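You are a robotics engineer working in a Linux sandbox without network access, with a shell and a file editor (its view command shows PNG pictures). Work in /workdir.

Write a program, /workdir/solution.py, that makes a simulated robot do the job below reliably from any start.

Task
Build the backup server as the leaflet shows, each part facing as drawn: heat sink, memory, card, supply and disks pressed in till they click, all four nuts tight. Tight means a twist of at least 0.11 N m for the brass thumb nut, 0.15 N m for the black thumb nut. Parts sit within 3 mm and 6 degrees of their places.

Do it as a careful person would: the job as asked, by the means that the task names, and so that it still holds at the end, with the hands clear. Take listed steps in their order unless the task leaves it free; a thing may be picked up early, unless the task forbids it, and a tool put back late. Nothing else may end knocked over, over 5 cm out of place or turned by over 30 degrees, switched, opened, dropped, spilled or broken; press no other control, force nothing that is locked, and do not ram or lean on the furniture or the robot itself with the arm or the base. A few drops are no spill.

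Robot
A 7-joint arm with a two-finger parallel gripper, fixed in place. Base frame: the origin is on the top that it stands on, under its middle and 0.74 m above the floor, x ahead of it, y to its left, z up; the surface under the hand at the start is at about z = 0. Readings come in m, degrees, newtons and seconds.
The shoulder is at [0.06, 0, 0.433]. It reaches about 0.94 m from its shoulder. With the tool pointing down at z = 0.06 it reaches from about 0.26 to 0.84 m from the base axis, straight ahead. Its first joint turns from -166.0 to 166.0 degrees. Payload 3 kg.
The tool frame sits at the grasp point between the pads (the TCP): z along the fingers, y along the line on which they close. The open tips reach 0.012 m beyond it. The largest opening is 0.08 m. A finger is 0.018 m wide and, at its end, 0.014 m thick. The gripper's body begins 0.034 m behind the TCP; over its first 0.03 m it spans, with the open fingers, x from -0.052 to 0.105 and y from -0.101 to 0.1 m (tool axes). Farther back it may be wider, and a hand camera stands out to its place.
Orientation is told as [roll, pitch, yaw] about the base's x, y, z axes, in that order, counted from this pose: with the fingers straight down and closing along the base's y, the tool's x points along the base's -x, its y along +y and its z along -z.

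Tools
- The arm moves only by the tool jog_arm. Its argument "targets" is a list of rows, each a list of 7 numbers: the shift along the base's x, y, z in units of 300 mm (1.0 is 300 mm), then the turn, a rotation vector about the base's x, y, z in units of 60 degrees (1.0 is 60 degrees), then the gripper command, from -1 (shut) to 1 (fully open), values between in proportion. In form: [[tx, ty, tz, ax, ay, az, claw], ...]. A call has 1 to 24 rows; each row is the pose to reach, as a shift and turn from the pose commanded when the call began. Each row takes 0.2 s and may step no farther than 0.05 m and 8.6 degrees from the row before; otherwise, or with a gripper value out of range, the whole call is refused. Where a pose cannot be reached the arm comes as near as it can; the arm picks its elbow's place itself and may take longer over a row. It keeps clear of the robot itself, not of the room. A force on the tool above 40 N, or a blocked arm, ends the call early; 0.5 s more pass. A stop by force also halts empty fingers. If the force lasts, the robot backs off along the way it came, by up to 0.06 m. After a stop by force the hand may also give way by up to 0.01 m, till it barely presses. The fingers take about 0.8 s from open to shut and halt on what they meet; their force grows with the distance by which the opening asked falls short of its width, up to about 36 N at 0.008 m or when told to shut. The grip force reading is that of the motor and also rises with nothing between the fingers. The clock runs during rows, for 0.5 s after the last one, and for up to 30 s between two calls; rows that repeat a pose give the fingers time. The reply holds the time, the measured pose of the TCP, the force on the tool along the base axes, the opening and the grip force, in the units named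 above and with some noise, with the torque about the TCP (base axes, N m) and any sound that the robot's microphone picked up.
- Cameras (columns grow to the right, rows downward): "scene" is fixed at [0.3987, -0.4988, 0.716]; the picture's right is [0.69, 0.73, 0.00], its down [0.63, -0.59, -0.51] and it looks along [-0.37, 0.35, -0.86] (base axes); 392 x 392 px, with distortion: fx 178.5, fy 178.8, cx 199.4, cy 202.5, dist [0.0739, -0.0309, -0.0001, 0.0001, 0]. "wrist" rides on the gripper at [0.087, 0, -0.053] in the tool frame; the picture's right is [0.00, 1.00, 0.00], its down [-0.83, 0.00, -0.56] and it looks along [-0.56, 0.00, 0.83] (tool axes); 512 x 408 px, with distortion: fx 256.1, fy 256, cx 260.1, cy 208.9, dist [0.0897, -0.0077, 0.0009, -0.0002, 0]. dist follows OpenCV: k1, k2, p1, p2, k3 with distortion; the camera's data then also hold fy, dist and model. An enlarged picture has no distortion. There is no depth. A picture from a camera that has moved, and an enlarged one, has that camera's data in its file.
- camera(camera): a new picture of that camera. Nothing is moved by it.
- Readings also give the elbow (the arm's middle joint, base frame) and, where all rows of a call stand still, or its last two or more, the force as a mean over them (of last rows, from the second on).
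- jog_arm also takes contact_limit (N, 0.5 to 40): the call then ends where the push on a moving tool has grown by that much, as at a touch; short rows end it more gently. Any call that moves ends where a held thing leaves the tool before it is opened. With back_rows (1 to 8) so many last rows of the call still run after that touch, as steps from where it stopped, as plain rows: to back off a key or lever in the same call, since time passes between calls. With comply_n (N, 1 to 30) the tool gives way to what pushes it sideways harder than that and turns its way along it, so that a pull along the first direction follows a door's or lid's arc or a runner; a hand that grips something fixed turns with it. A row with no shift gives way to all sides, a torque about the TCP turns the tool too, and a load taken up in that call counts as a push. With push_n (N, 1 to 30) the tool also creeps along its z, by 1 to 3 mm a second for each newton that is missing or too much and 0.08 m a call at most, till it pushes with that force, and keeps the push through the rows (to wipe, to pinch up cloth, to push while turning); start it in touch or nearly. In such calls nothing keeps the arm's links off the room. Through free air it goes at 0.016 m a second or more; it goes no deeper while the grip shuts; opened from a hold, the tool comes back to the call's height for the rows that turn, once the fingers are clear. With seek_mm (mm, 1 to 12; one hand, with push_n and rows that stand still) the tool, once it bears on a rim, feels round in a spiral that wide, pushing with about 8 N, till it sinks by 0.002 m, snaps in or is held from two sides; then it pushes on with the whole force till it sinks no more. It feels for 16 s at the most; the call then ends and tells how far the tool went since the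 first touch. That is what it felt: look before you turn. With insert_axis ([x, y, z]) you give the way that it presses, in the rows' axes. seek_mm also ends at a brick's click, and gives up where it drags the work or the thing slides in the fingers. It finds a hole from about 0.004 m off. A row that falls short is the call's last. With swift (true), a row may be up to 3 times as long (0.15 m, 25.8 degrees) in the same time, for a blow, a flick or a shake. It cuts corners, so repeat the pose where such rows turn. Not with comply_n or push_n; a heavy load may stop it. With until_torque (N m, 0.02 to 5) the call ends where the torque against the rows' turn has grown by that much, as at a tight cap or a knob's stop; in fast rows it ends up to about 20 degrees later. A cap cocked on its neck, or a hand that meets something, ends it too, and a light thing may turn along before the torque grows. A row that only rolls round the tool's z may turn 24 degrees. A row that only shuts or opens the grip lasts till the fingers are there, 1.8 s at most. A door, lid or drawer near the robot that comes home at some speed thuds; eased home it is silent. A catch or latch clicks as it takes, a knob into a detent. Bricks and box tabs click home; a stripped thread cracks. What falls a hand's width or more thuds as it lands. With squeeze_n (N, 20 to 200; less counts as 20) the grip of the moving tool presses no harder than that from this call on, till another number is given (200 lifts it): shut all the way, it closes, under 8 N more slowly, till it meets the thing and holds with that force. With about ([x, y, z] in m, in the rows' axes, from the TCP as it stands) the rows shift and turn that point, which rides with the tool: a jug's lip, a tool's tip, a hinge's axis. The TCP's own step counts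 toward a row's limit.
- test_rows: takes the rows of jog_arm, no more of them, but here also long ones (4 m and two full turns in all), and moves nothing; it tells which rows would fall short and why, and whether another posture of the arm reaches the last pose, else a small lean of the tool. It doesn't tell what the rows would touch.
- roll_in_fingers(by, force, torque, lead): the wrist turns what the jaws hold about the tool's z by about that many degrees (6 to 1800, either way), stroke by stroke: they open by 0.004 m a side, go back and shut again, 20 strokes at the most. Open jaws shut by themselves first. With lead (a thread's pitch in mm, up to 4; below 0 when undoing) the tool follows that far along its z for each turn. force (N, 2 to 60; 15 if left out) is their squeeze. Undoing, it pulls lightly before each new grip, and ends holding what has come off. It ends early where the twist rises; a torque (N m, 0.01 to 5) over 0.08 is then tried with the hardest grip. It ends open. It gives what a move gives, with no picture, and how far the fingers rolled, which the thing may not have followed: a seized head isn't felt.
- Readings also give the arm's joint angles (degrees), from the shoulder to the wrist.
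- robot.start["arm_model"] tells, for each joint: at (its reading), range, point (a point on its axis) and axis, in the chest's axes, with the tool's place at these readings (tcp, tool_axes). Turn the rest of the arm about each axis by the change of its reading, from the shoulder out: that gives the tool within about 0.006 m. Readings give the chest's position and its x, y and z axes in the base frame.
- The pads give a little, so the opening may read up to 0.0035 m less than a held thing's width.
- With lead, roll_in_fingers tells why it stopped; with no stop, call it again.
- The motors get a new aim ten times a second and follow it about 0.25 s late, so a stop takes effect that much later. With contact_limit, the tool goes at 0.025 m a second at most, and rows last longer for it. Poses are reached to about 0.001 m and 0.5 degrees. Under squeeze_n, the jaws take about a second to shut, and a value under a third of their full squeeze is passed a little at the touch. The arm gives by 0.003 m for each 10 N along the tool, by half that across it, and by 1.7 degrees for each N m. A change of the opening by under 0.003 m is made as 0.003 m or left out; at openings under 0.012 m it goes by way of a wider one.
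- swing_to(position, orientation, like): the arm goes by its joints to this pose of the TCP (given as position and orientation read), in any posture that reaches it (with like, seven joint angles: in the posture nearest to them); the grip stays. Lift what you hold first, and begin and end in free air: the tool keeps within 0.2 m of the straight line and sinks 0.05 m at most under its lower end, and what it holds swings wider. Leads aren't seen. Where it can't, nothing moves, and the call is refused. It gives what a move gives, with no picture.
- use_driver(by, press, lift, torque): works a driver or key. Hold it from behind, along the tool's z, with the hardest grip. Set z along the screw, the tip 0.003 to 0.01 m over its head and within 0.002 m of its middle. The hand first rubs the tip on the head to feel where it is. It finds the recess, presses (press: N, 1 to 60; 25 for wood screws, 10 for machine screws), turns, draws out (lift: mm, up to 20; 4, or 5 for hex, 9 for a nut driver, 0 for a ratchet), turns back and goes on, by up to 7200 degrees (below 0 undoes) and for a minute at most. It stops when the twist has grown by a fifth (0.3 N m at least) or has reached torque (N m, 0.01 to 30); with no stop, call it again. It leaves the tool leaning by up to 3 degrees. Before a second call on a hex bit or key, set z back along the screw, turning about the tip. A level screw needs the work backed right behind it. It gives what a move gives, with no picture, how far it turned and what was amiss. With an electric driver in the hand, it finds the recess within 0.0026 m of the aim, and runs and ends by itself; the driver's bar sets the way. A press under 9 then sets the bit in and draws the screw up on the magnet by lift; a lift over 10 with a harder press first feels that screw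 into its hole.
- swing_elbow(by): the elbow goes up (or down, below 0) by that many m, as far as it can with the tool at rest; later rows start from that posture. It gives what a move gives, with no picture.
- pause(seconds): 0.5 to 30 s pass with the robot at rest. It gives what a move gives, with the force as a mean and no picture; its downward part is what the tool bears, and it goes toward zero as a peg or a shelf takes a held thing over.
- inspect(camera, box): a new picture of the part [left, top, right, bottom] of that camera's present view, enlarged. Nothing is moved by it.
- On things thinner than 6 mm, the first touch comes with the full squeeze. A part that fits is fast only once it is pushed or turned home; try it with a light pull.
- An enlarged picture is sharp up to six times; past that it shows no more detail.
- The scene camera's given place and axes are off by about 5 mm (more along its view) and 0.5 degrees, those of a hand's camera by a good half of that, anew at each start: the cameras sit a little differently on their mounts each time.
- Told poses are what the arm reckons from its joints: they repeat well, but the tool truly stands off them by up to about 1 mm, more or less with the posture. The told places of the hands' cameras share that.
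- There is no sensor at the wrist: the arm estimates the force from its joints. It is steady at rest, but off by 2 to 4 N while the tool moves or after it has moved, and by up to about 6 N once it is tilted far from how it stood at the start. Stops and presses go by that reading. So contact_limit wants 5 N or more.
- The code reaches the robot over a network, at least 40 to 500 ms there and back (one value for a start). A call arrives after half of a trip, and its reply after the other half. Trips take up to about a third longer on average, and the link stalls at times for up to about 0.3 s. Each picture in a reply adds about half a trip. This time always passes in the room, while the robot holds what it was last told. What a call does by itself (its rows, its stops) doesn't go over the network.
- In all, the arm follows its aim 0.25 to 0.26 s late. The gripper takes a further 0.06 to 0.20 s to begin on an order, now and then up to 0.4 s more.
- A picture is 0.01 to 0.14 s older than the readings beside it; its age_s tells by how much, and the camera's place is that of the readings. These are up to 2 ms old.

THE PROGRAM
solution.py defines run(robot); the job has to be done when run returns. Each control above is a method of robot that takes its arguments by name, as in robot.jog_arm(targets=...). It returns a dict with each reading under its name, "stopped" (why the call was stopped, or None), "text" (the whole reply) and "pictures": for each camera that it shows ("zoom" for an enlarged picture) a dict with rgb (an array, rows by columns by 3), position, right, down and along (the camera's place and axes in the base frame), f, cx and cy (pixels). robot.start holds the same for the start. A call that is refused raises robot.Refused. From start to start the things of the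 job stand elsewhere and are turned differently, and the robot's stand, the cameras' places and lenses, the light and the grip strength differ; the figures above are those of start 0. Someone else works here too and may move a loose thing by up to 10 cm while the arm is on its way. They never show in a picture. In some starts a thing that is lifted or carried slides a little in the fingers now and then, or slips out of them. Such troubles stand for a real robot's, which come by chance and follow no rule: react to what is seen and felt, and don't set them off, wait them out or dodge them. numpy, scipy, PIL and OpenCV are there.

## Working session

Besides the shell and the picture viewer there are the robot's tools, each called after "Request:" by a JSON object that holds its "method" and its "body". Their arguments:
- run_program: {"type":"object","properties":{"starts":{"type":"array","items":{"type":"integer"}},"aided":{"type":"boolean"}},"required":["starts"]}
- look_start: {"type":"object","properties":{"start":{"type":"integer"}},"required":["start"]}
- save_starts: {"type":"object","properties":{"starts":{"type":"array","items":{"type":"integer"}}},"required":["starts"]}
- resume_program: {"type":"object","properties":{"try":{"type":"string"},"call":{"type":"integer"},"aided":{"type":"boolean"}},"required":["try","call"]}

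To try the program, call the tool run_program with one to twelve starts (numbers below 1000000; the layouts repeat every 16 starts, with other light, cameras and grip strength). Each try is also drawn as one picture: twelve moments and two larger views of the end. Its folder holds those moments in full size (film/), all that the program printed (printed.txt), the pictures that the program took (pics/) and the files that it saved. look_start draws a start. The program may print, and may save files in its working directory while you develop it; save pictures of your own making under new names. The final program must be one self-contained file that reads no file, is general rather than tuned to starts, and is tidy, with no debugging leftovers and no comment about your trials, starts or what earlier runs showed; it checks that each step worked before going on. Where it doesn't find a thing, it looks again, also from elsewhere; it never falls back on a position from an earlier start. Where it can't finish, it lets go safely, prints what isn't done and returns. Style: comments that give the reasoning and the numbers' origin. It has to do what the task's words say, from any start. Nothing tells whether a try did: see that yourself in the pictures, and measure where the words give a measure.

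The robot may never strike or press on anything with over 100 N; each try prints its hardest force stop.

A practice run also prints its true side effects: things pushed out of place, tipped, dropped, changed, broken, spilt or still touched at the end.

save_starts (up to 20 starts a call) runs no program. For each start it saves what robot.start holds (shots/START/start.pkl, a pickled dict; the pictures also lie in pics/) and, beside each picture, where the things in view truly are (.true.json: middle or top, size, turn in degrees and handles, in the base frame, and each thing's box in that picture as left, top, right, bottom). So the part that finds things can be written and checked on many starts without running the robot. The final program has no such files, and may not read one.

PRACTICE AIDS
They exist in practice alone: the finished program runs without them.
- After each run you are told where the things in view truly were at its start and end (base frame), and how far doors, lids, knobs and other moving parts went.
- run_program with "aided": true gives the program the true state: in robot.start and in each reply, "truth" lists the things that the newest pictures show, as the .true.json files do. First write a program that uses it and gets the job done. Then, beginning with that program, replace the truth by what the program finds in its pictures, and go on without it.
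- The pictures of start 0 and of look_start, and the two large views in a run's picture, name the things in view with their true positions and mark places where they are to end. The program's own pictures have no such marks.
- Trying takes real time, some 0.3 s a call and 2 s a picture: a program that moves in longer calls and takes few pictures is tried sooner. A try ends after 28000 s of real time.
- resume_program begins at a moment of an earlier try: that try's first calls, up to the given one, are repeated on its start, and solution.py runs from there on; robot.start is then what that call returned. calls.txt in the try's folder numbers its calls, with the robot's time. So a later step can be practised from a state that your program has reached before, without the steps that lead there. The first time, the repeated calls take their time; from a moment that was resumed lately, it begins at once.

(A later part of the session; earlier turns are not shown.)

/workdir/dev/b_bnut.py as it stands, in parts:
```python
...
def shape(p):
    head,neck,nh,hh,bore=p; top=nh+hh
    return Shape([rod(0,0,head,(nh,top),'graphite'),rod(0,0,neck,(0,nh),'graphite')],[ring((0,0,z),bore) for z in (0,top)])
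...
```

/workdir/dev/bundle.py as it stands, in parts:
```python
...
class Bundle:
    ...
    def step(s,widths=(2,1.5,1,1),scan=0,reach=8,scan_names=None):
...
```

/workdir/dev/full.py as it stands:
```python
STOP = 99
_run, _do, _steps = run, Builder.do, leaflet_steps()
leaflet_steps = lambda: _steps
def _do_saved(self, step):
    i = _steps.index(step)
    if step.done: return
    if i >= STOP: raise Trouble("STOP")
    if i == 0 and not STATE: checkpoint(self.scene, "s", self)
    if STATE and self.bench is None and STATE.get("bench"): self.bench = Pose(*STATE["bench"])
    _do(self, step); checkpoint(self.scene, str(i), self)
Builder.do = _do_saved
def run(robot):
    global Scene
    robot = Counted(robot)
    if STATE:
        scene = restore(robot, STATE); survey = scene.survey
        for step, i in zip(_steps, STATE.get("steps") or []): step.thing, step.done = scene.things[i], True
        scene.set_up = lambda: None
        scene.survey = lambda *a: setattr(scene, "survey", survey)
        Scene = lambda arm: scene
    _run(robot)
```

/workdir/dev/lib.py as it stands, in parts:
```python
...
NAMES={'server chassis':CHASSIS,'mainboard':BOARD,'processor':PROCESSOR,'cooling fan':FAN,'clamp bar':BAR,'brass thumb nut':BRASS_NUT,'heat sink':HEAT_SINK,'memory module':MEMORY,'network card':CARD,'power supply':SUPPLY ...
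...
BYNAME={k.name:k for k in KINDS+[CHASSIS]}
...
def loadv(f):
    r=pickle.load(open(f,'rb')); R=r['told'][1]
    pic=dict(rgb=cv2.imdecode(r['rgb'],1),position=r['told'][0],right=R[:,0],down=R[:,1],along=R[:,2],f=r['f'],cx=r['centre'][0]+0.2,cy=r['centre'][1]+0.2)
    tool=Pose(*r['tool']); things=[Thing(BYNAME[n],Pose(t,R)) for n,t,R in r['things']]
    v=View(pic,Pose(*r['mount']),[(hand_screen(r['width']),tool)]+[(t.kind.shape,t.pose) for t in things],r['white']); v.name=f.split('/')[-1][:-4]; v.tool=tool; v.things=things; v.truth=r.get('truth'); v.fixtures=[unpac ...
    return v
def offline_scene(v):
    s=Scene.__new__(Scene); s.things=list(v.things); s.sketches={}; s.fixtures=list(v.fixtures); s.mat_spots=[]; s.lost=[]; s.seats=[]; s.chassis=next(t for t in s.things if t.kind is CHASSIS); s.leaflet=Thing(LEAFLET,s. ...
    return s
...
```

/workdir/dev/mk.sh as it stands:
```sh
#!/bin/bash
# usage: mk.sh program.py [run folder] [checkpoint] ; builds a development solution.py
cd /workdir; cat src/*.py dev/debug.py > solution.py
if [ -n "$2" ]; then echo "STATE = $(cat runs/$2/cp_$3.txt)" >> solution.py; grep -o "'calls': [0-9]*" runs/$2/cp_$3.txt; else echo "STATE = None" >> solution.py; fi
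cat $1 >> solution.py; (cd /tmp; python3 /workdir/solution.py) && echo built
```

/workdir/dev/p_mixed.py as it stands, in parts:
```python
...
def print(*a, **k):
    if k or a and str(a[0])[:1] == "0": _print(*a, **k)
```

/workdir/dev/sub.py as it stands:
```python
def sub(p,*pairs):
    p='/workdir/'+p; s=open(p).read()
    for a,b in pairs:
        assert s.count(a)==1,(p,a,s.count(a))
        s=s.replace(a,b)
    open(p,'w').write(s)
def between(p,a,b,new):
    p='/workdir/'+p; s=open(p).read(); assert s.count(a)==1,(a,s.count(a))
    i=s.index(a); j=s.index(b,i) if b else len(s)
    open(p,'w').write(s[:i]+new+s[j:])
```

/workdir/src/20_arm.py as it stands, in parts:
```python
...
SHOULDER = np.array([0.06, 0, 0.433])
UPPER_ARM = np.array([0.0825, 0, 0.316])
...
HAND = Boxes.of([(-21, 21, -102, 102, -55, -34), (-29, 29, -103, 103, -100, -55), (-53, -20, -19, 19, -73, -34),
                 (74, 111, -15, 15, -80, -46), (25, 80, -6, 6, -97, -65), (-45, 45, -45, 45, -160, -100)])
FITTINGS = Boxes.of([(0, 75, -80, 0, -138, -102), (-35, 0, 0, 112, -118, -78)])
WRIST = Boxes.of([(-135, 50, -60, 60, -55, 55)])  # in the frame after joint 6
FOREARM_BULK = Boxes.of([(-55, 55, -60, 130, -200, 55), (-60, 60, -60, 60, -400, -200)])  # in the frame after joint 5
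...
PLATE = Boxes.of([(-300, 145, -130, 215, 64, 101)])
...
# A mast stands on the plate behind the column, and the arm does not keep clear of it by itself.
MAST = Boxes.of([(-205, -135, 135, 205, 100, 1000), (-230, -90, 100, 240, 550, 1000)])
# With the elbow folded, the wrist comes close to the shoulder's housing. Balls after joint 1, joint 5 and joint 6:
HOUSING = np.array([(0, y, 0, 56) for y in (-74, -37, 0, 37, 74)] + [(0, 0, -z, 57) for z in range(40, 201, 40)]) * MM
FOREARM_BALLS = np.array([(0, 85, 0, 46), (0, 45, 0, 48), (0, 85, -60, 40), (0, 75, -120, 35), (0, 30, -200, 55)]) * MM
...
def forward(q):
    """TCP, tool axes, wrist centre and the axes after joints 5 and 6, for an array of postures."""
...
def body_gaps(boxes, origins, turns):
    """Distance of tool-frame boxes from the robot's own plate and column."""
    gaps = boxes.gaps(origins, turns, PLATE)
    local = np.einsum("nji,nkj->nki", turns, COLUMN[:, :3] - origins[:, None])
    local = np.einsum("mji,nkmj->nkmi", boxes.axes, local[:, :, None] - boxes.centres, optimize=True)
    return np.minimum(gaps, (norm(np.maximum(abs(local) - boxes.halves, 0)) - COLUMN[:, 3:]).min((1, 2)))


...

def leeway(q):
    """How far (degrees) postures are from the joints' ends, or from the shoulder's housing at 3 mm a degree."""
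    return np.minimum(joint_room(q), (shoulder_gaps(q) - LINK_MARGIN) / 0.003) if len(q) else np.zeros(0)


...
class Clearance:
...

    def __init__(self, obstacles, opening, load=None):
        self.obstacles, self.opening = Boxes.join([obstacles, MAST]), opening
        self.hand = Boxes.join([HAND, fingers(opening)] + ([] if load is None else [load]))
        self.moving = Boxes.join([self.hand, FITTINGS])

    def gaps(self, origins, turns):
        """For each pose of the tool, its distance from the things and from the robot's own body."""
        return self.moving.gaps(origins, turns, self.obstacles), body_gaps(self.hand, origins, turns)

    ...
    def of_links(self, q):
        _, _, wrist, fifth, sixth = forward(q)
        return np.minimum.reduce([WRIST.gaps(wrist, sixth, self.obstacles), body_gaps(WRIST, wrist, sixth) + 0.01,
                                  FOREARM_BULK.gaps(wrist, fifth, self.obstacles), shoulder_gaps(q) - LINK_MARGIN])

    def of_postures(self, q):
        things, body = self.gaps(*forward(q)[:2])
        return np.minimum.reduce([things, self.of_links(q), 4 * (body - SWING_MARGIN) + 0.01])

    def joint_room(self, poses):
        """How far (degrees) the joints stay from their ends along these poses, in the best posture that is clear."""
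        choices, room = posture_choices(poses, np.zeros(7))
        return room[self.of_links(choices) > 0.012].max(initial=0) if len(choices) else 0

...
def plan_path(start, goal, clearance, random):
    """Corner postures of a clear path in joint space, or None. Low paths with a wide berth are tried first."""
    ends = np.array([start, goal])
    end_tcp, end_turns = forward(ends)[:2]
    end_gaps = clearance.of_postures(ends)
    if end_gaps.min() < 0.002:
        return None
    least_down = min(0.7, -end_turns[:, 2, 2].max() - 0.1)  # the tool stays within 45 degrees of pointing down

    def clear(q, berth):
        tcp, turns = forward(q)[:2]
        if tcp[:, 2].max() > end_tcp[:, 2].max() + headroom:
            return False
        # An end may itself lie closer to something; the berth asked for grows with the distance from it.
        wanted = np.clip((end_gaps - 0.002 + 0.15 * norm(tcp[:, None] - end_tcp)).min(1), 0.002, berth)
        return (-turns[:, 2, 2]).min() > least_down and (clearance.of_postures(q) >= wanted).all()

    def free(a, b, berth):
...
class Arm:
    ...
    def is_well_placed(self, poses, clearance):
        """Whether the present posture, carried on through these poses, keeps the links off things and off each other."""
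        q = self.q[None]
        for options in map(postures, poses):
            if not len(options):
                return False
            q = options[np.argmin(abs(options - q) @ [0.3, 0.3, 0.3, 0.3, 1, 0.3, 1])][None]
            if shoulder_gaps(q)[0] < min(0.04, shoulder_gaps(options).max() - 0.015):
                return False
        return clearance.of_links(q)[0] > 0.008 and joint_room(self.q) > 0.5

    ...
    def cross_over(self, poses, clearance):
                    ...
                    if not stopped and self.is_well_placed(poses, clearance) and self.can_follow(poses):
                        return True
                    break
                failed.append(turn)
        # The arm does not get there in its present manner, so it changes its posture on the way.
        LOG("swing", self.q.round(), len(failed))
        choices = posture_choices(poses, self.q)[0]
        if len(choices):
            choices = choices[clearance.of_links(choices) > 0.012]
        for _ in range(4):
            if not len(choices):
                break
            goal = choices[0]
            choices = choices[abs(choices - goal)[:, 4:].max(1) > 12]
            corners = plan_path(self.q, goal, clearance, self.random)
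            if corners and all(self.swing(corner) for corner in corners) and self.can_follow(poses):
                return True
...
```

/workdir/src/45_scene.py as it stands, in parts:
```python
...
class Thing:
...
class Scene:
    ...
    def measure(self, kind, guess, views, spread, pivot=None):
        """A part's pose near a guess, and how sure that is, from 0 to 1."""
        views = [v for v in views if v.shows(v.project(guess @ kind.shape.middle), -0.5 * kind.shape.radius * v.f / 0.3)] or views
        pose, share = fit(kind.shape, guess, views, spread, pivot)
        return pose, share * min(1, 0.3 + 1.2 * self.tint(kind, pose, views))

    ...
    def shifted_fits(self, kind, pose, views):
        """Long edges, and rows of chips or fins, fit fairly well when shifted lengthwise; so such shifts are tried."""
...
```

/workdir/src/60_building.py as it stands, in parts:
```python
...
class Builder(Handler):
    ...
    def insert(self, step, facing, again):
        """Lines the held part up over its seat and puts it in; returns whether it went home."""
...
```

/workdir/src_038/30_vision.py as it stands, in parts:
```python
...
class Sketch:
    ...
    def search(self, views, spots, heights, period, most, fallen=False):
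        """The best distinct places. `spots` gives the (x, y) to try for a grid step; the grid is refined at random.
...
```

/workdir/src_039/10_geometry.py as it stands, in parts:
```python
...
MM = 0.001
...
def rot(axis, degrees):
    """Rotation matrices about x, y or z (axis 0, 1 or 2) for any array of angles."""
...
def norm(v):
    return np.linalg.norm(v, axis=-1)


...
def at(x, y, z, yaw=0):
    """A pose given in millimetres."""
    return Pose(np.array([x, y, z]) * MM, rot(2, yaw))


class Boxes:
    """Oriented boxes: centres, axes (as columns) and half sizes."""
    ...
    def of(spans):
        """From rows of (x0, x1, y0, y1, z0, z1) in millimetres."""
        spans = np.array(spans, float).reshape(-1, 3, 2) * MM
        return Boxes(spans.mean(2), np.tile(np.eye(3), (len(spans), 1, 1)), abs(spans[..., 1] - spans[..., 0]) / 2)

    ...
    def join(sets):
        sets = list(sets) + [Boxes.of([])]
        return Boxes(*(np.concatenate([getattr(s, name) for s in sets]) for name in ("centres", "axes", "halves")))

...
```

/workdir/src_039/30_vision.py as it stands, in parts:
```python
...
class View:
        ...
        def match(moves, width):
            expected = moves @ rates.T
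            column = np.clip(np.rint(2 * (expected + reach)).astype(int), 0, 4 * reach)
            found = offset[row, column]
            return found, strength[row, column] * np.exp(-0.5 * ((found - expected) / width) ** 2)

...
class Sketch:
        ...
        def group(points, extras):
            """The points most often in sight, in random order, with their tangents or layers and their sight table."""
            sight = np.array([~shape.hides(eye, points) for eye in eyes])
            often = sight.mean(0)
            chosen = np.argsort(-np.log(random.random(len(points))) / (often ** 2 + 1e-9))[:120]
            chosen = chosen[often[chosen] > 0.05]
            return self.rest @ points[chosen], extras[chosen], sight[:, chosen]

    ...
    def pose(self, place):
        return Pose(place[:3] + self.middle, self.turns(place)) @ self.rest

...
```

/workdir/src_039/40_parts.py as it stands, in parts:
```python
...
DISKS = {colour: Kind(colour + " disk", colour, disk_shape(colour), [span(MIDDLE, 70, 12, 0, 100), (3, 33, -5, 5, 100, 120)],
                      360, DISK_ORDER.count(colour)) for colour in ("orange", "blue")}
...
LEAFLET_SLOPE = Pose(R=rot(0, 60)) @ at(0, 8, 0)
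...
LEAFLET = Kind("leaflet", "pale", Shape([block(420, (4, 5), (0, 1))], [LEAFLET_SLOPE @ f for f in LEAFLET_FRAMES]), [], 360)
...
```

```bash
cd /workdir && cat > dev/t_mast.py <<'E'
import sys,re,glob; sys.path.insert(0,'/workdir/dev')
from lib import *
def one(b,i): return Boxes(b.centres[i:i+1],b.axes[i:i+1],b.halves[i:i+1])
allrows=[]
for f in sorted(glob.glob('/workdir/runs/03[3-9]_*/trace.txt')):
    allrows+=[(f[14:-10],int(l.split()[0]), l.split()[1], [float(x) for x in re.search(r' q \[([^\]]*)\]',l).group(1).split()], bool(re.search('leant|blocked \((fore|upper|elb|wrist)',l)), l.split('|')[1][-110:].strip()) for l in open(f) if ' q [' in l]
q=np.array([r[3] for r in allrows]); tcp,R,w,f5,f6=forward(q)
el=SHOULDER+rot(2,q[:,0])@rot(1,q[:,1])@rot(2,q[:,2])@UPPER_ARM
G=np.array([one(FOREARM_BULK,j).gaps(w,f5,one(MAST,k),0.1) for j in (0,1) for k in (0,1)]).T*1000
balls=np.r_[FOREARM_BALLS, np.array([(0,0,-260,60),(30,0,-320,60),(82,0,-384,65)])*MM]
c=w[:,None]+np.einsum('nij,kj->nki',f5,balls[:,:3]); d=norm(c[...,:2]-[-0.17,0.17])-balls[:,3]-0.026
for i,r in enumerate(allrows):
    if r[4]: print(r[:3],q[i].astype(int),G[i].round(),'ball',(d[i].min()*1000).round(),(c[i,d[i].argmin()]*1000).round(),r[5][:70])
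print()
for i in [i for i in np.argsort(d.min(1)) if not allrows[i][4]][:400:25]: print(allrows[i][:3],q[i].astype(int),G[i].round(),'ball',(d[i].min()*1000).round(),(c[i,d[i].argmin()]*1000).round())
E
OPENBLAS_NUM_THREADS=1 python3 dev/t_mast.py | sed -E 's/ +/ /g' | cut -c1-220 | head -50
```

```text
('038_start14', 1213, 'swing_to') [ 14 -18 94 154 -84 -14 -118] [ 12. -42. -36. -81.] ball 8.0 [-77. 183. 657.] the forearm leant on something, up to 23 N
('038_start14', 1220, 'swing_to') [ 12 -18 92 155 -98 -16 -87] [ 27. -30. -32. -77.] ball 23.0 [-62. 188. 658.] the forearm leant on something, up to 28 N
('038_start5', 334, 'jog_arm') [ -47 58 16 83 -38 92 -194] [100. 100. 100. 100.] ball 522.0 [ 267. -260. 533.] changed by as much as was asked; the commanded pose now lies on the ro
('038_start5', 336, 'jog_arm') [ -46 59 16 80 -38 95 -195] [100. 100. 100. 100.] ball 524.0 [ 272. -258. 527.] roll: [360.0, -20.0] / the forearm leant on something, up to 4 N
('038_start5', 337, 'jog_arm') [ -44 60 16 74 -37 99 -197] [100. 100. 100. 100.] ball 525.0 [ 281. -249. 523.] roll: [360.0, -10.0] / the forearm leant on something, up to 5 N
('038_start5', 339, 'jog_arm') [ -45 51 17 78 -35 104 -199] [100. 100. 100. 100.] ball 506.0 [ 266. -237. 572.] mean force: [1.67, 0.32, -3.14] / roll: [360.0, -10.0] / the forearm l
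('039_start25', 3657, 'swing_to') [ 58 -8 54 161 -18 -14 -38] [-43. -78. 15. -30.] ball -1.0 [-108. 189. 471.] the forearm leant on something, up to 11 N / stops so far: 3, the hard
('039_start25', 3658, 'swing_to') [ 58 -8 54 161 -18 -14 -38] [-43. -78. 15. -30.] ball -1.0 [-108. 189. 471.] 51 N / stopped: the arm was blocked (forearm on the robot's body); the

('039_start18', 450, 'swing_to') [ -4 -30 83 162 91 39 31] [100. 57. -8. -53.] ball -67.0 [-152. 186. 698.]
('036_start2', 760, 'swing_to') [ 33 -10 68 154 99 15 -68] [67. 19. 48. 3.] ball -5.0 [-104. 116. 783.]
('036_start2', 3331, 'swing_to') [ 33 -39 60 163 21 53 -56] [-40. -85. -25. -82.] ball 6.0 [-85. 156. 619.]
('036_start2', 1039, 'swing_to') [ 32 -40 60 164 14 49 -62] [-37. -84. -29. -86.] ball 8.0 [-83. 152. 613.]
('038_start14', 202, 'swing_to') [ 28 -29 71 161 50 53 -14] [-20. -73. -18. -74.] ball 12.0 [-110. 93. 690.]
('036_start2', 270, 'swing_to') [ 8 -28 81 162 21 44 -33] [ -1. -18. -27. -78.] ball 14.0 [-76. 136. 679.]
('038_start14', 1212, 'swing_to') [ 14 -16 94 154 -87 -13 -118] [ 17. -38. -26. -71.] ball 16.0 [-69. 185. 660.]
('036_start2', 1764, 'swing_to') [ 39 -37 53 163 12 49 -62] [-31. -77. -6. -63.] ball 21.0 [-72. 143. 632.]
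('036_start2', 2066, 'swing_to') [ 22 -28 72 164 24 47 -32] [-24. -50. -25. -76.] ball 23.0 [-84. 103. 688.]
('039_start30', 631, 'swing_to') [ 94 14 8 128 91 23 22] [100. 48. 95. 43.] ball 29.0 [-54. 203. 774.]
('038_start12', 1362, 'swing_to') [136 51 -74 147 -10 2 59] [100. 100. 58. 19.] ball 35.0 [-63. 236. 625.]
('039_start20', 513, 'swing_to') [114 12 -13 142 43 17 -1] [87. 35. 53. 5.] ball 40.0 [-41. 148. 733.]
('036_start2', 850, 'swing_to') [ 47 -34 44 163 0 43 -74] [-20. -65. 19. -37.] ball 43.0 [-52. 131. 644.]
('038_start14', 203, 'swing_to') [ 40 -22 55 164 27 56 -10] [-13. -58. 32. -22.] ball 49.0 [-40. 178. 627.]
('036_start7', 820, 'swing_to') [-40 -31 98 142 83 10 81] [100. 100. 69. 24.] ball 54.0 [-66. 272. 691.]
('036_start13', 1612, 'jog_arm') [-58 -56 137 121 18 50 -51] [100. 100. 100. 61.] ball 60.0 [-71. 283. 546.]/workdir/dev/t_mast.py:6: SyntaxWarning: invalid escape sequence '\('
  allrows+=[(f[14:-10],int(l.split()[0]), l.split()[1], [float(x) for x in re.search(r' q \[([^\]]*)\]',l).group(1).split()], bool(re.search('leant|blocked \((fore|upper|elb|wrist)',l)), l.split('|')[1][-110:].strip()) for l in open(f) if ' q [' in l]
```

```bash
cd /workdir && cat > /tmp/e4.py <<'E'
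import sys; sys.path.insert(0,'/workdir/dev')
from sub import *
sub('src/20_arm.py',
("MAST = Boxes.of([(-205, -135, 135, 205, 100, 1000), (-230, -90, 100, 240, 550, 1000)])\n", "MAST = Boxes.of([(-205, -135, 135, 205, 100, 1000)])\n"),
("Boxes.join([obstacles, MAST]), opening", "obstacles, opening"),
('''    """Distance of tool-frame boxes from the robot's own plate and column."""
    gaps = boxes.gaps(origins, turns, PLATE)
''', '''    """Distance of tool-frame boxes from the robot's own plate, mast and column."""
    gaps = boxes.gaps(origins, turns, Boxes.join([PLATE, MAST]))
'''),
("def leeway(q):", '''def mast_gaps(q):
    return FOREARM_BULK.gaps(*forward(q)[2:4], MAST)


def leeway(q):'''),
("    def of_postures(self, q):", """    def allows(self, q, berth=0.012):
        return (self.of_links(q) > berth) & (mast_gaps(q) > 0)

    def of_postures(self, q):"""),
("room[self.of_links(choices) > 0.012]", "room[self.allows(choices)]"),
("choices[clearance.of_links(choices) > 0.012]", "choices[clearance.allows(choices)]"),
("clearance.of_links(q)[0] > 0.008 and", "clearance.allows(q, 0.008)[0] and"),
("""# the tool stays within 45 degrees of pointing down
""", """# the tool stays within 45 degrees of pointing down
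    least_to_mast = min(0, mast_gaps(ends).min() - 0.002)
"""),
("""        if tcp[:, 2].max() > end_tcp[:, 2].max() + headroom:
""", """        if tcp[:, 2].max() > end_tcp[:, 2].max() + headroom or mast_gaps(q).min() < least_to_mast:
"""),
)
E
python3 /tmp/e4.py; cat > /tmp/t.py <<'E'
import sys,re,glob; sys.path.insert(0,'/workdir/dev')
from lib import *
for f in sorted(glob.glob('/workdir/runs/03[689]_*/trace.txt')):
    rows=[(int(l.split()[0]), l.split()[1], [float(x) for x in re.search(r' q \[([^\]]*)\]',l).group(1).split()]) for l in open(f) if ' q [' in l]
    g=mast_gaps(np.array([r[2] for r in rows]))
    j=[(r[0],round(x*1000)) for r,x in zip(rows,g) if x<0 and r[1][0]=='j']
    if j: print(f[14:-10], j)
q=np.array([[-46,59,16,80,-38,95,-195.]]); print(forward(q)[0],forward(q)[2])
E
OPENBLAS_NUM_THREADS=1 python3 /tmp/t.py; grep -E "^(33[3-9]|340) " runs/038_start5/trace.txt | sed -E 's/ +/ /g' | cut -c1-420; grep -m1 "^mount" runs/038_start5/log.txt
```

```text
036_start13 [(149, -43)]
038_start14 [(1162, -3)]
038_start3 [(514, -13)]
038_start6 [(1329, -33), (1800, -24)]
039_start25 [(3659, -43), (3914, -20)]
[[ 0.462 -0.382  0.113]] [[ 0.578 -0.36   0.304]]
333 jog_arm 2 {} t 503.6 [ 450. -380.4 128.9] [0.1, -52.9, 179.2] F [1.5, 1.9, -1.5] T [-0.09, 0.18, 0.07] w 0.0698 37.2 q [ -48 55 17 85 -38 93 -195] | roll: [360.0, -20.0]
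334 jog_arm 18 {'contact_limit': 7} t 507.8 [ 450.1 -380.8 101.4] [-0.1, -53.0, 179.4] F [0.3, 0.8, 0.8] T [-0.06, 0.24, -0.11] w 0.0698 37.0 q [ -47 58 16 83 -38 92 -194] | roll: [360.0, -20.0] / the forearm leant on something, up to 4 N / stopped in row 18: the force on the tool changed by as much as was asked; the commanded pose now lies on the row's line, as far along as the tool got
335 jog_arm 2 {} t 509.1 [ 450.1 -380.8 101.4] [0.0, -53.0, 179.4] F [1.0, 0.2, 0.4] T [-0.08, 0.17, -0.07] w 0.0758 0.0 q [ -47 58 16 83 -38 92 -194] | mean force: [0.96, 0.26, 0.43] / roll: [360.0, -20.0]
336 jog_arm 6 {} t 511.1 [ 466.1 -381.1 113.1] [-0.1, -53.0, 179.4] F [1.4, -0.2, -2.3] T [-0.01, 0.3, -0.04] w 0.0758 0.0 q [ -46 59 16 80 -38 95 -195] | roll: [360.0, -20.0] / the forearm leant on something, up to 4 N
337 jog_arm 3 {} t 512.4 [ 490. -381.5 131.8] [-0.1, -52.9, 179.4] F [-1.1, 0.7, -0.7] T [-0.1, 0.02, -0.03] w 0.0758 0.0 q [ -44 60 16 74 -37 99 -197] | roll: [360.0, -10.0] / the forearm leant on something, up to 5 N
338 test_rows every row is in reach
339 jog_arm 7 {} t 514.9 [ 489.9 -381.6 221.4] [-0.1, -53.0, 179.4] F [2.1, 0.4, -3.2] T [-0.03, 0.5, -0.07] w 0.0758 0.0 q [ -45 51 17 78 -35 104 -199] | mean force: [1.67, 0.32, -3.14] / roll: [360.0, -10.0] / the forearm leant on something, up to 5 N
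340 jog_arm 2 {} t 516.5 [ 490. -381.5 221.3] [-0.1, -53.0, 179.4] F [2.1, 0.3, -3.0] T [-0.02, 0.49, -0.08] w 0.0787 0.0 q [ -45 51 17 78 -35 104 -199] | mean force: [2.04, 0.29, -3.13] / roll: [360.0, -10.0]
mount [-0.9  -1.63 -1.17] [ 0.33 -0.23 -0.25] chassis [322.43 -43.01  -0.  ] -93.70 leaflet [  8.83 154.15   0.49] 3.39 [np.float64(0.64), np.float64(0.64), np.float64(0.52), np.float64(0.27), np.float64(0.23), np.float64(0.22), np.float64(0.21), np.float64(0.2)]
```

```bash
cd /workdir && ls runs/038_start5/film; grep -E "^(34[1-9]|32[6-9]|33[0-2]) " runs/038_start5/trace.txt | sed -E 's/ +/ /g' | cut -c1-260; grep -l "leant" runs/03*/trace.txt | xargs grep -c leant
```

```text
00_0s.png
01_49s.png
02_97s.png
03_194s.png
04_326s.png
05_524s.png
06_726s.png
07_919s.png
08_1142s.png
09_1575s.png
10_1939s.png
11_2347s.png
326 jog_arm 10 {'contact_limit': 7} t 490.7 [ 449.1 -380.1 137. ] [-0.2, -51.3, -179.2] F [0.0, 0.6, -1.1] T [-0.17, 0.2, -0.07] w 0.0698 37.2 q [ -49 52 17 88 -38 91 -196] | roll: [360.0, -20.0]
327 v084
328 jog_arm 3 {} t 498.0 [ 450.2 -380.9 129.4] [0.2, -52.9, 179.2] F [1.5, 0.3, -1.5] T [-0.07, 0.18, 0.03] w 0.0698 37.0 q [ -48 55 17 85 -38 94 -195] | roll: [360.0, -20.0]
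329 jog_arm 2 {} t 499.1 [ 449.6 -380. 128.7] [0.1, -52.9, 179.2] F [1.7, 0.0, -2.1] T [0.02, 0.22, -0.01] w 0.0698 36.7 q [ -48 55 17 85 -38 93 -195] | roll: [360.0, -20.0]
330 jog_arm 2 {} t 500.2 [ 450.8 -380.5 128.6] [0.1, -52.9, 179.2] F [0.1, 0.6, -1.9] T [0.02, 0.1, 0.04] w 0.0698 36.8 q [ -48 55 17 85 -38 94 -195] | roll: [360.0, -20.0]
331 jog_arm 2 {} t 501.4 [ 450.8 -380.6 128.7] [0.1, -52.9, 179.2] F [0.2, 0.6, -1.6] T [0.0, 0.09, 0.04] w 0.0698 37.2 q [ -48 55 17 85 -38 94 -195] | roll: [360.0, -20.0]
332 jog_arm 2 {} t 502.5 [ 450.2 -379.7 129.1] [0.1, -52.9, 179.2] F [0.9, 0.3, -2.3] T [-0.03, 0.14, 0.03] w 0.0698 37.3 q [ -48 55 17 85 -38 94 -195] | roll: [360.0, -20.0]
341 test_rows every row is in reach
342 jog_arm 12 {} t 520.0 [ 438.3 -379.6 173.7] [0.2, -0.5, -180.0] F [1.6, 0.0, 1.3] T [-0.02, 0.31, -0.03] w 0.0787 0.0 q [ -82 30 34 128 -33 32 -202] | roll: [360.0, -20.0]
343 test_rows every row is in reach
344 jog_arm 3 {} t 521.5 [ 438.3 -379.4 154.1] [0.2, -0.6, -180.0] F [1.1, 1.5, 0.6] T [-0.14, 0.24, -0.04] w 0.0787 0.2 q [ -80 32 32 127 -36 30 -200] | roll: [360.0, -20.0]
345 v085
346 jog_arm 5 {} t 524.4 [ 437.5 -380.3 122.9] [0.0, -0.3, 179.5] F [0.7, 0.3, 0.4] T [-0.09, 0.2, 0.03] w 0.0787 0.2 q [ -77 36 28 126 -39 27 -198] | roll: [360.0, -20.0]
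347 jog_arm 6 {'contact_limit': 7} t 526.3 [ 436.9 -380.7 104. ] [0.1, -0.3, 179.5] F [0.5, 0.8, 1.7] T [-0.17, 0.1, 0.03] w 0.0787 0.1 q [ -76 39 26 124 -41 25 -196] | roll: [360.0, -30.0]
348 jog_arm 2 {} t 527.6 [ 436.9 -380.7 103.9] [-0.1, -0.3, 179.5] F [0.7, 0.9, 1.5] T [-0.18, 0.11, 0.06] w 0.0698 37.5 q [ -76 39 26 124 -41 26 -196] | mean force: [0.66, 0.9, 1.46] / roll: [360.0, -30.0]
349 jog_arm 6 {} t 529.5 [ 437.1 -380.1 128.7] [0.0, -0.3, 179.5] F [1.4, 2.7, -2.1] T [-0.12, 0.24, 0.0] w 0.0698 36.6 q [ -78 36 29 126 -38 28 -198] | roll: [360.0, -20.0]
runs/038_start14/trace.txt:2
runs/038_start5/trace.txt:4
runs/039_start25/trace.txt:1
```

View /workdir/runs/038_start5/film.png

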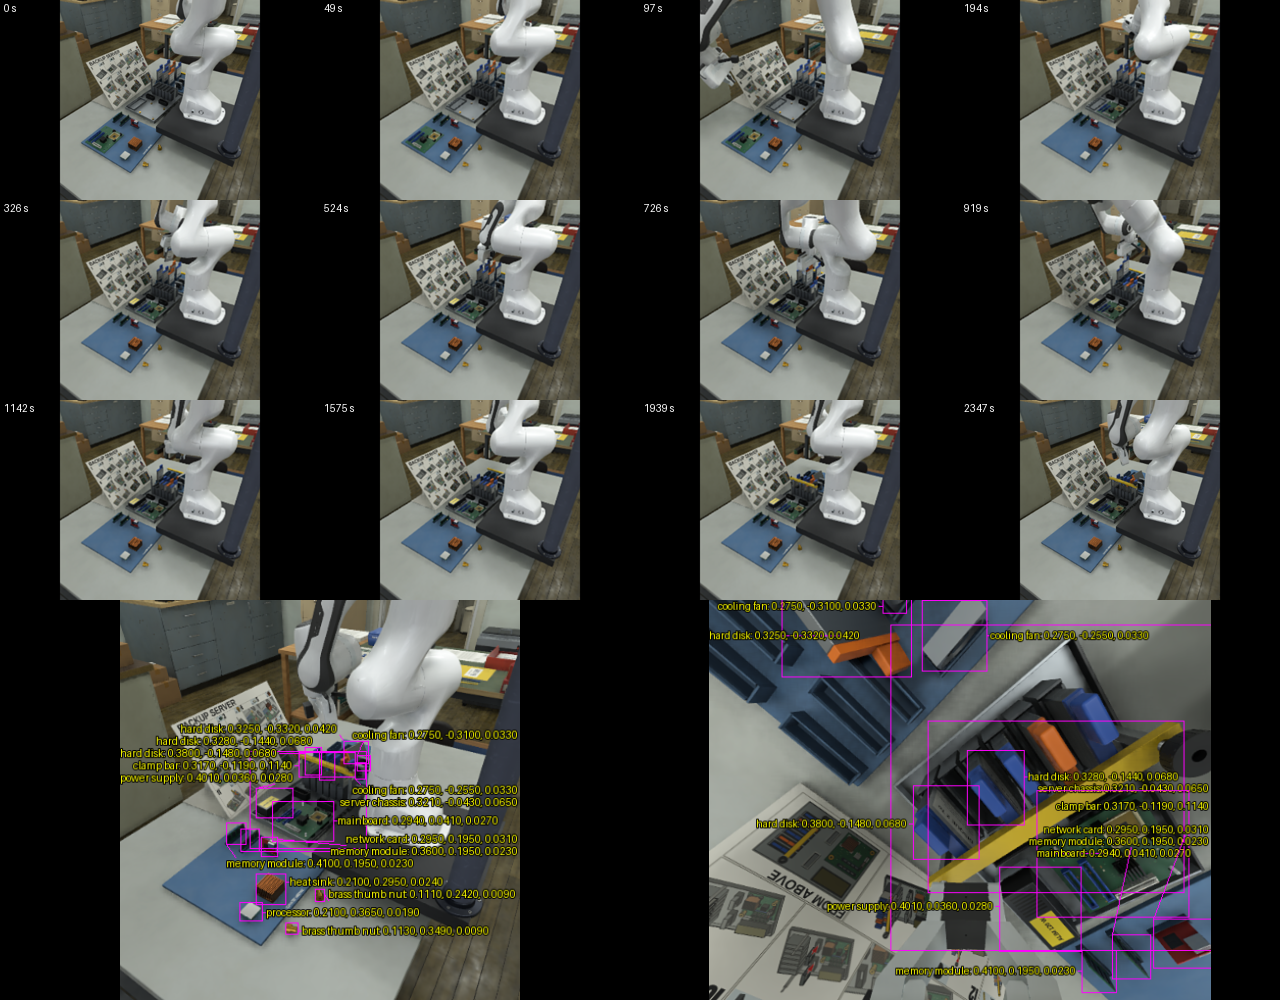

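```bash
cd /workdir && cat > /tmp/t.py <<'E'
import sys,re,glob; sys.path.insert(0,'/workdir/dev')
from lib import *
ch=at(322.43,-43.01,0,-93.7); lf=Thing(LEAFLET,ch@at(8.83,154.15,0,3.39))
print((lf.pose@LEAFLET_SLOPE)@(np.array([[210,297,0],[-210,297,0]])*MM))
q=np.array([[-48,55,17,85,-38,93,-195.],[-47,58,16,83,-38,92,-194],[-46,59,16,80,-38,95,-195.],[-44,60,16,74,-37,99,-197],[-45,51,17,78,-35,104,-199]])
t,R,w,f5,f6=forward(q)
print(FOREARM_BULK.gaps(w,f5,lf.hull), WRIST.gaps(w,f6,lf.hull), HAND.gaps(t,R,lf.hull), FITTINGS.gaps(t,R,lf.hull)); print(w+f5@np.array([0,0.13,0]))
E
OPENBLAS_NUM_THREADS=1 python3 /tmp/t.py
```

```text
[[ 0.627 -0.273  0.264]
 [ 0.629  0.147  0.264]]
[-0.003 -0.022 -0.026 -0.03   0.03 ] [0.04  0.039 0.038 0.04  0.04 ] [0.018 0.005 0.006 0.008 0.032] [0.028 0.028 0.029 0.031 0.031]
[[ 0.586 -0.234  0.295]
 [ 0.587 -0.234  0.273]
 [ 0.6   -0.234  0.276]
 [ 0.626 -0.236  0.296]
 [ 0.629 -0.236  0.372]]
```

```bash
cd /workdir && wc -l dev/t_smoke.py dev/t_survey.py dev/t_cases.py dev/t_close.py dev/t_rough.py && cat dev/t_smoke.py | cut -c1-220 && sed -n 40,80p dev/lib.py | cut -c1-220
```

```text
  18 dev/t_smoke.py
  27 dev/t_survey.py
  24 dev/t_cases.py
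  21 dev/t_close.py
  38 dev/t_rough.py
 128 total
exec(open('/workdir/dev/lib.py').read())
_calls=[0]
run='038_start3'; s=load_state(run,'0'); b=Builder(s)
def ld(n,thing=None):
    v=loadv(f'/workdir/runs/{run}/v{n:03d}.pkl'); v.screens=v.screens[:1]+s.screens()[1:]; return v
s.arm.width=0; s.arm.set_opening=lambda *a:None; s.go_look=lambda *a:True
s.things=[t for t in s.things if t.kind is not SUPPLY or s.lost.append(t)]
q=itertools.cycle([59,63]); s.quarters=lambda:[ld(n+k) for n in [next(q)] for k in range(4)]
c=itertools.cycle([59,63])
def cu(points,m,sought=None):
    n=next(c); return max((ld(n+k) for k in range(4)),key=lambda v:v.shows(v.project(points)).sum())
s.close_up=cu
s.find_again(SUPPLY,[s.lost[0].pose]); print([(t.kind.name,(t.middle/MM).round(),round(t.pose.tilt)) for t in s.things if t.views],[k.name for k in s.missing()])
# the in-hand correction
for run,n in (('038_start14',100),('038_start15',104),('036_start0',71),('038_start15',125)):
    v=loadv(f'/workdir/runs/{run}/v{n:03d}.pkl'); s=offline_scene(v); s.arm=FakeArm(); b=Builder(s); s.arm.pose=v.tool; s.arm.width=v.width; s.arm.has_lost_load=False
    t=min(s.things[1:],key=lambda t:norm(t.middle-v.tool.t)); v.screens=[x for x in v.screens if x[1] is not t.pose]; p0=t.pose
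    b.held=t; b.taken=t.pose.inv@v.tool; b.grip=Grip(b.taken,v.width); s.close_up=lambda *a:v; b.look_at_load(); print('=>',(p0.inv@t.pose).t/MM)
def unpack_fixture(x):
    k,t,R=x
    return Thing(HOLDERS[BYNAME[k]] if isinstance(k,str) else fixture(*k,(0,8)),Pose(t,R))
def loadv(f):
    r=pickle.load(open(f,'rb')); R=r['told'][1]
    pic=dict(rgb=cv2.imdecode(r['rgb'],1),position=r['told'][0],right=R[:,0],down=R[:,1],along=R[:,2],f=r['f'],cx=r['centre'][0]+0.2,cy=r['centre'][1]+0.2)
    tool=Pose(*r['tool']); things=[Thing(BYNAME[n],Pose(t,R)) for n,t,R in r['things']]
    v=View(pic,Pose(*r['mount']),[(hand_screen(r['width']),tool)]+[(t.kind.shape,t.pose) for t in things],r['white']); v.name=f.split('/')[-1][:-4]; v.tool=tool; v.things=things; v.truth=r.get('truth'); v.fixtures=[unpac
    return v
def offline_scene(v):
    s=Scene.__new__(Scene); s.things=list(v.things); s.sketches={}; s.fixtures=list(v.fixtures); s.mat_spots=[]; s.lost=[]; s.seats=[]; s.chassis=next(t for t in s.things if t.kind is CHASSIS); s.leaflet=Thing(LEAFLET,s.
    return s
class FakeArm:
    q=np.array([0,20,0,130,0,30,0.]); opening=0.03; width=0.03; aim=pose=Pose([.4,0,.3],DOWN); random=np.random.default_rng(0)
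def load_state(run,name):
    st=eval(open(f'/workdir/runs/{run}/cp_{name}.txt').read()); s=Scene.__new__(Scene); s.arm=FakeArm(); s.things=[]; s.lost=[]; s.seats=[]; s.fixtures=[unpack_fixture(x) for x in st.get('fixtures',[])]; s.sketches={}
    for n,p,f in st['things']: s.things.append(Thing(BYNAME[n],Pose(*p))); s.things[-1].fitted=f
    s.chassis=s.things[0]; s.leaflet=Thing(LEAFLET,Pose(*st['leaflet'])); s.camera=Pose(*st['camera']); s.mount=Pose(*st['mount']); s.white=np.array(st['white'])
    return s
def scatter(x,y,c,lim,title='',size=(560,380),text=False):
    im=np.full((size[1],size[0],3),255,np.uint8); x=np.array(x,float); y=np.array(y,float)
    fx=lambda v:45+(v-x.min())/(np.ptp(x)+1e-9)*(size[0]-65); fy=lambda v:size[1]-25-(v-y.min())/(np.ptp(y)+1e-9)*(size[1]-50)
    col=cv2.applyColorMap(np.clip((np.array(c)-lim[0])/(lim[1]-lim[0])*255,0,255).astype(np.uint8)[:,None],cv2.COLORMAP_JET)[:,0]
    for v in np.linspace(x.min(),x.max(),7): cv2.putText(im,'%.0f'%v,(int(fx(v))-12,size[1]-6),0,0.4,(0,0,0))
    for v in np.linspace(y.min(),y.max(),7): cv2.putText(im,'%.0f'%v,(2,int(fy(v))+4),0,0.4,(0,0,0))
    for a,b,k,v in zip(x,y,col,c):
        if text: cv2.putText(im,'%.0f'%v,(int(fx(a))-8,int(fy(b))+4),0,0.35,tuple(int(0.75*q) for q in k))
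        else: cv2.circle(im,(int(fx(a)),int(fy(b))),4,tuple(map(int,k)),-1)
    cv2.putText(im,title,(50,14),0,0.45,(0,0,0)); return im
```

```bash
cd /workdir && cat > dev/t_shift.py <<'E'
exec(open('/workdir/dev/lib.py').read())
LOG=lambda *a:None
import re
n=0; t0=time.time()
for run in sys.argv[1:]:
    for l in open(f'/workdir/runs/{run}/log.txt'):
        m=re.match(r"  examine \['(v\d+)'\] ([a-z ]+) \[([^\]]*)\] \[([^\]]*)\] (-?\d+) ([\d.]+)",l)
        if not m or float(m[6])>2: continue
        kind=BYNAME[m[2]]
        if (kind.shape.high-kind.shape.low).max()<0.04 or max(map(float,m[3].split(',')))<0.45: continue
        v=loadv(f'/workdir/runs/{run}/{m[1]}.pkl'); s=offline_scene(v)
        pose=at(*map(float,m[4].split()),float(m[5]))
        v.screens=[x for x in v.screens if not (x[0] is kind.shape and norm(x[1].t-pose.t)<0.02)]
        pose,sure=s.measure(kind,pose,[v],(0.5,0.5,0.2,0.05,0.05,0.5)); n+=1
        alt=max(s.shifted_fits(kind,pose,[v]),key=lambda e:e[0],default=(0,pose))
        if alt[0]>sure-0.03:
            tr=min((np.array(t['centre']) for t in (v.truth or []) if NAMES.get(t['name']) is (kind if 'disk' not in kind.name else DISKS['blue'])),key=lambda c:norm(c-pose.t),default=np.zeros(3))
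            print(run,m[1],kind.name,'%.2f -> %.2f'%(sure,alt[0]),'err old',round(norm((pose@kind.shape.middle-tr)[:2])/MM,1),'new',round(norm((alt[1]@kind.shape.middle-tr)[:2])/MM,1))
print(n,time.time()-t0)
E
export OPENBLAS_NUM_THREADS=1; (python3 dev/t_shift.py 039_start{18,19,20,21,22,23} > /tmp/a.txt 2>&1 &  python3 dev/t_shift.py 039_start{25,26,27,28,30,31} > /tmp/b.txt 2>&1; wait); cat /tmp/a.txt /tmp/b.txt | tail -50
```

```text
039_start20 v043 heat sink 0.45 -> 0.62 err old 27.7 new 15.6
039_start22 v035 memory module 0.53 -> 0.56 err old 10.7 new 2.1
039_start23 v043 memory module 0.61 -> 0.69 err old 7.9 new 0.6
039_start23 v114 memory module 0.51 -> 0.70 err old 15.9 new 0.1
039_start23 v115 memory module 0.57 -> 0.78 err old 15.7 new 1.1
039_start23 v131 memory module 0.54 -> 0.72 err old 15.7 new 0.4
039_start23 v132 memory module 0.43 -> 0.49 err old 14.0 new 5.6
039_start23 v133 memory module 0.45 -> 0.77 err old 16.0 new 0.5
039_start23 v135 memory module 0.55 -> 0.73 err old 16.0 new 0.3
039_start23 v136 memory module 0.57 -> 0.77 err old 16.1 new 0.4
039_start23 v137 memory module 0.57 -> 0.76 err old 15.9 new 0.2
039_start23 v138 memory module 0.58 -> 0.76 err old 15.9 new 0.2
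039_start23 v139 memory module 0.57 -> 0.76 err old 16.0 new 0.1
039_start23 v140 memory module 0.57 -> 0.76 err old 15.8 new 0.5
039_start23 v141 memory module 0.56 -> 0.78 err old 16.1 new 0.4
206 134.6304292678833
039_start27 v043 memory module 0.48 -> 0.57 err old 7.9 new 0.7
039_start30 v052 heat sink 0.46 -> 0.45 err old 3.2 new 1.1
190 123.07684564590454
```

```bash
cd /workdir && export OPENBLAS_NUM_THREADS=1; timeout 500 python3 dev/t_smoke.py 2>&1 | cut -c1-160 | tail -22
```

```text
  closer v061 2 0.78 0.78 [ 273. -314.   34.] 90 11
 hunch v059 fan 0.77 [ 269. -271.   31.] -101 90
   edges 4 1232
  examine ['v059', 'v063'] fan [0.25, 0.24, 0.27, 0.26, 0.27, 0.27] [ 294.663 -259.431    7.547] -90 90.00
  closer v059 2 0.24 0.24 [ 268. -270.   19.] 178 65
  examine ['v059', 'v063'] fan [0.37, 0.35, 0.28, 0.26, 0.28, 0.27] [ 266.364 -296.48    69.673] 17 80.10
  closer v059 2 0.30 0.26 [ 260. -272.   69.] 17 81
  examine ['v059', 'v063'] fan [0.8, 0.8, 0.38, 0.47, 0.38, 0.47] [ 294.319 -275.394   31.744] -97 91.20
  closer v059 2 0.75 0.75 [ 270. -271.   31.] -97 68
[('power supply', array([ 313., -252.,   44.]), 32), ('orange disk', array([ 349., -275.,   67.]), 7), ('fan', array([ 273., -314.,   34.]), 11), ('fan', array(
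  load v100 0.52 [ 1.865  0.286 -0.768] [-0.186 -0.107  0.235]
  depth -1.88 1.20
=> [ 0.318  0.25  -1.836]
  load v104 0.63 [1.044 0.156 0.637] [-0.383 -0.828 -0.004]
  depth -1.00 1.32
=> [0.23  0.16  0.048]
  load v071 0.63 [ 0.079 -0.55   0.227] [ 0.289 -0.043 -0.361]
  depth -0.07 1.35
=> [ 0.021 -0.551  0.182]
  load v125 0.63 [-0.145 -0.245 -0.219] [0.125 0.081 0.142]
  depth -0.26 0.85
=> [-0.143 -0.037 -0.371]
```

```bash
cd /workdir && python3 - <<'E'
import sys; sys.path.insert(0,'/workdir/dev')
from sub import *
sub('dev/full.py',("    _do(self, step); checkpoint", "    LOG(\"STEP\", i, step.kind.name); _do(self, step); checkpoint"))
E
dev/mk.sh dev/full.py && python3 dev/lint.py solution.py | grep -v ^unused; rm -rf src_040; cp -r src src_040; df -h /workdir | tail -1
```

```text
built
once Y
/dev/vda        252G  8.1G   74G  10% /
```

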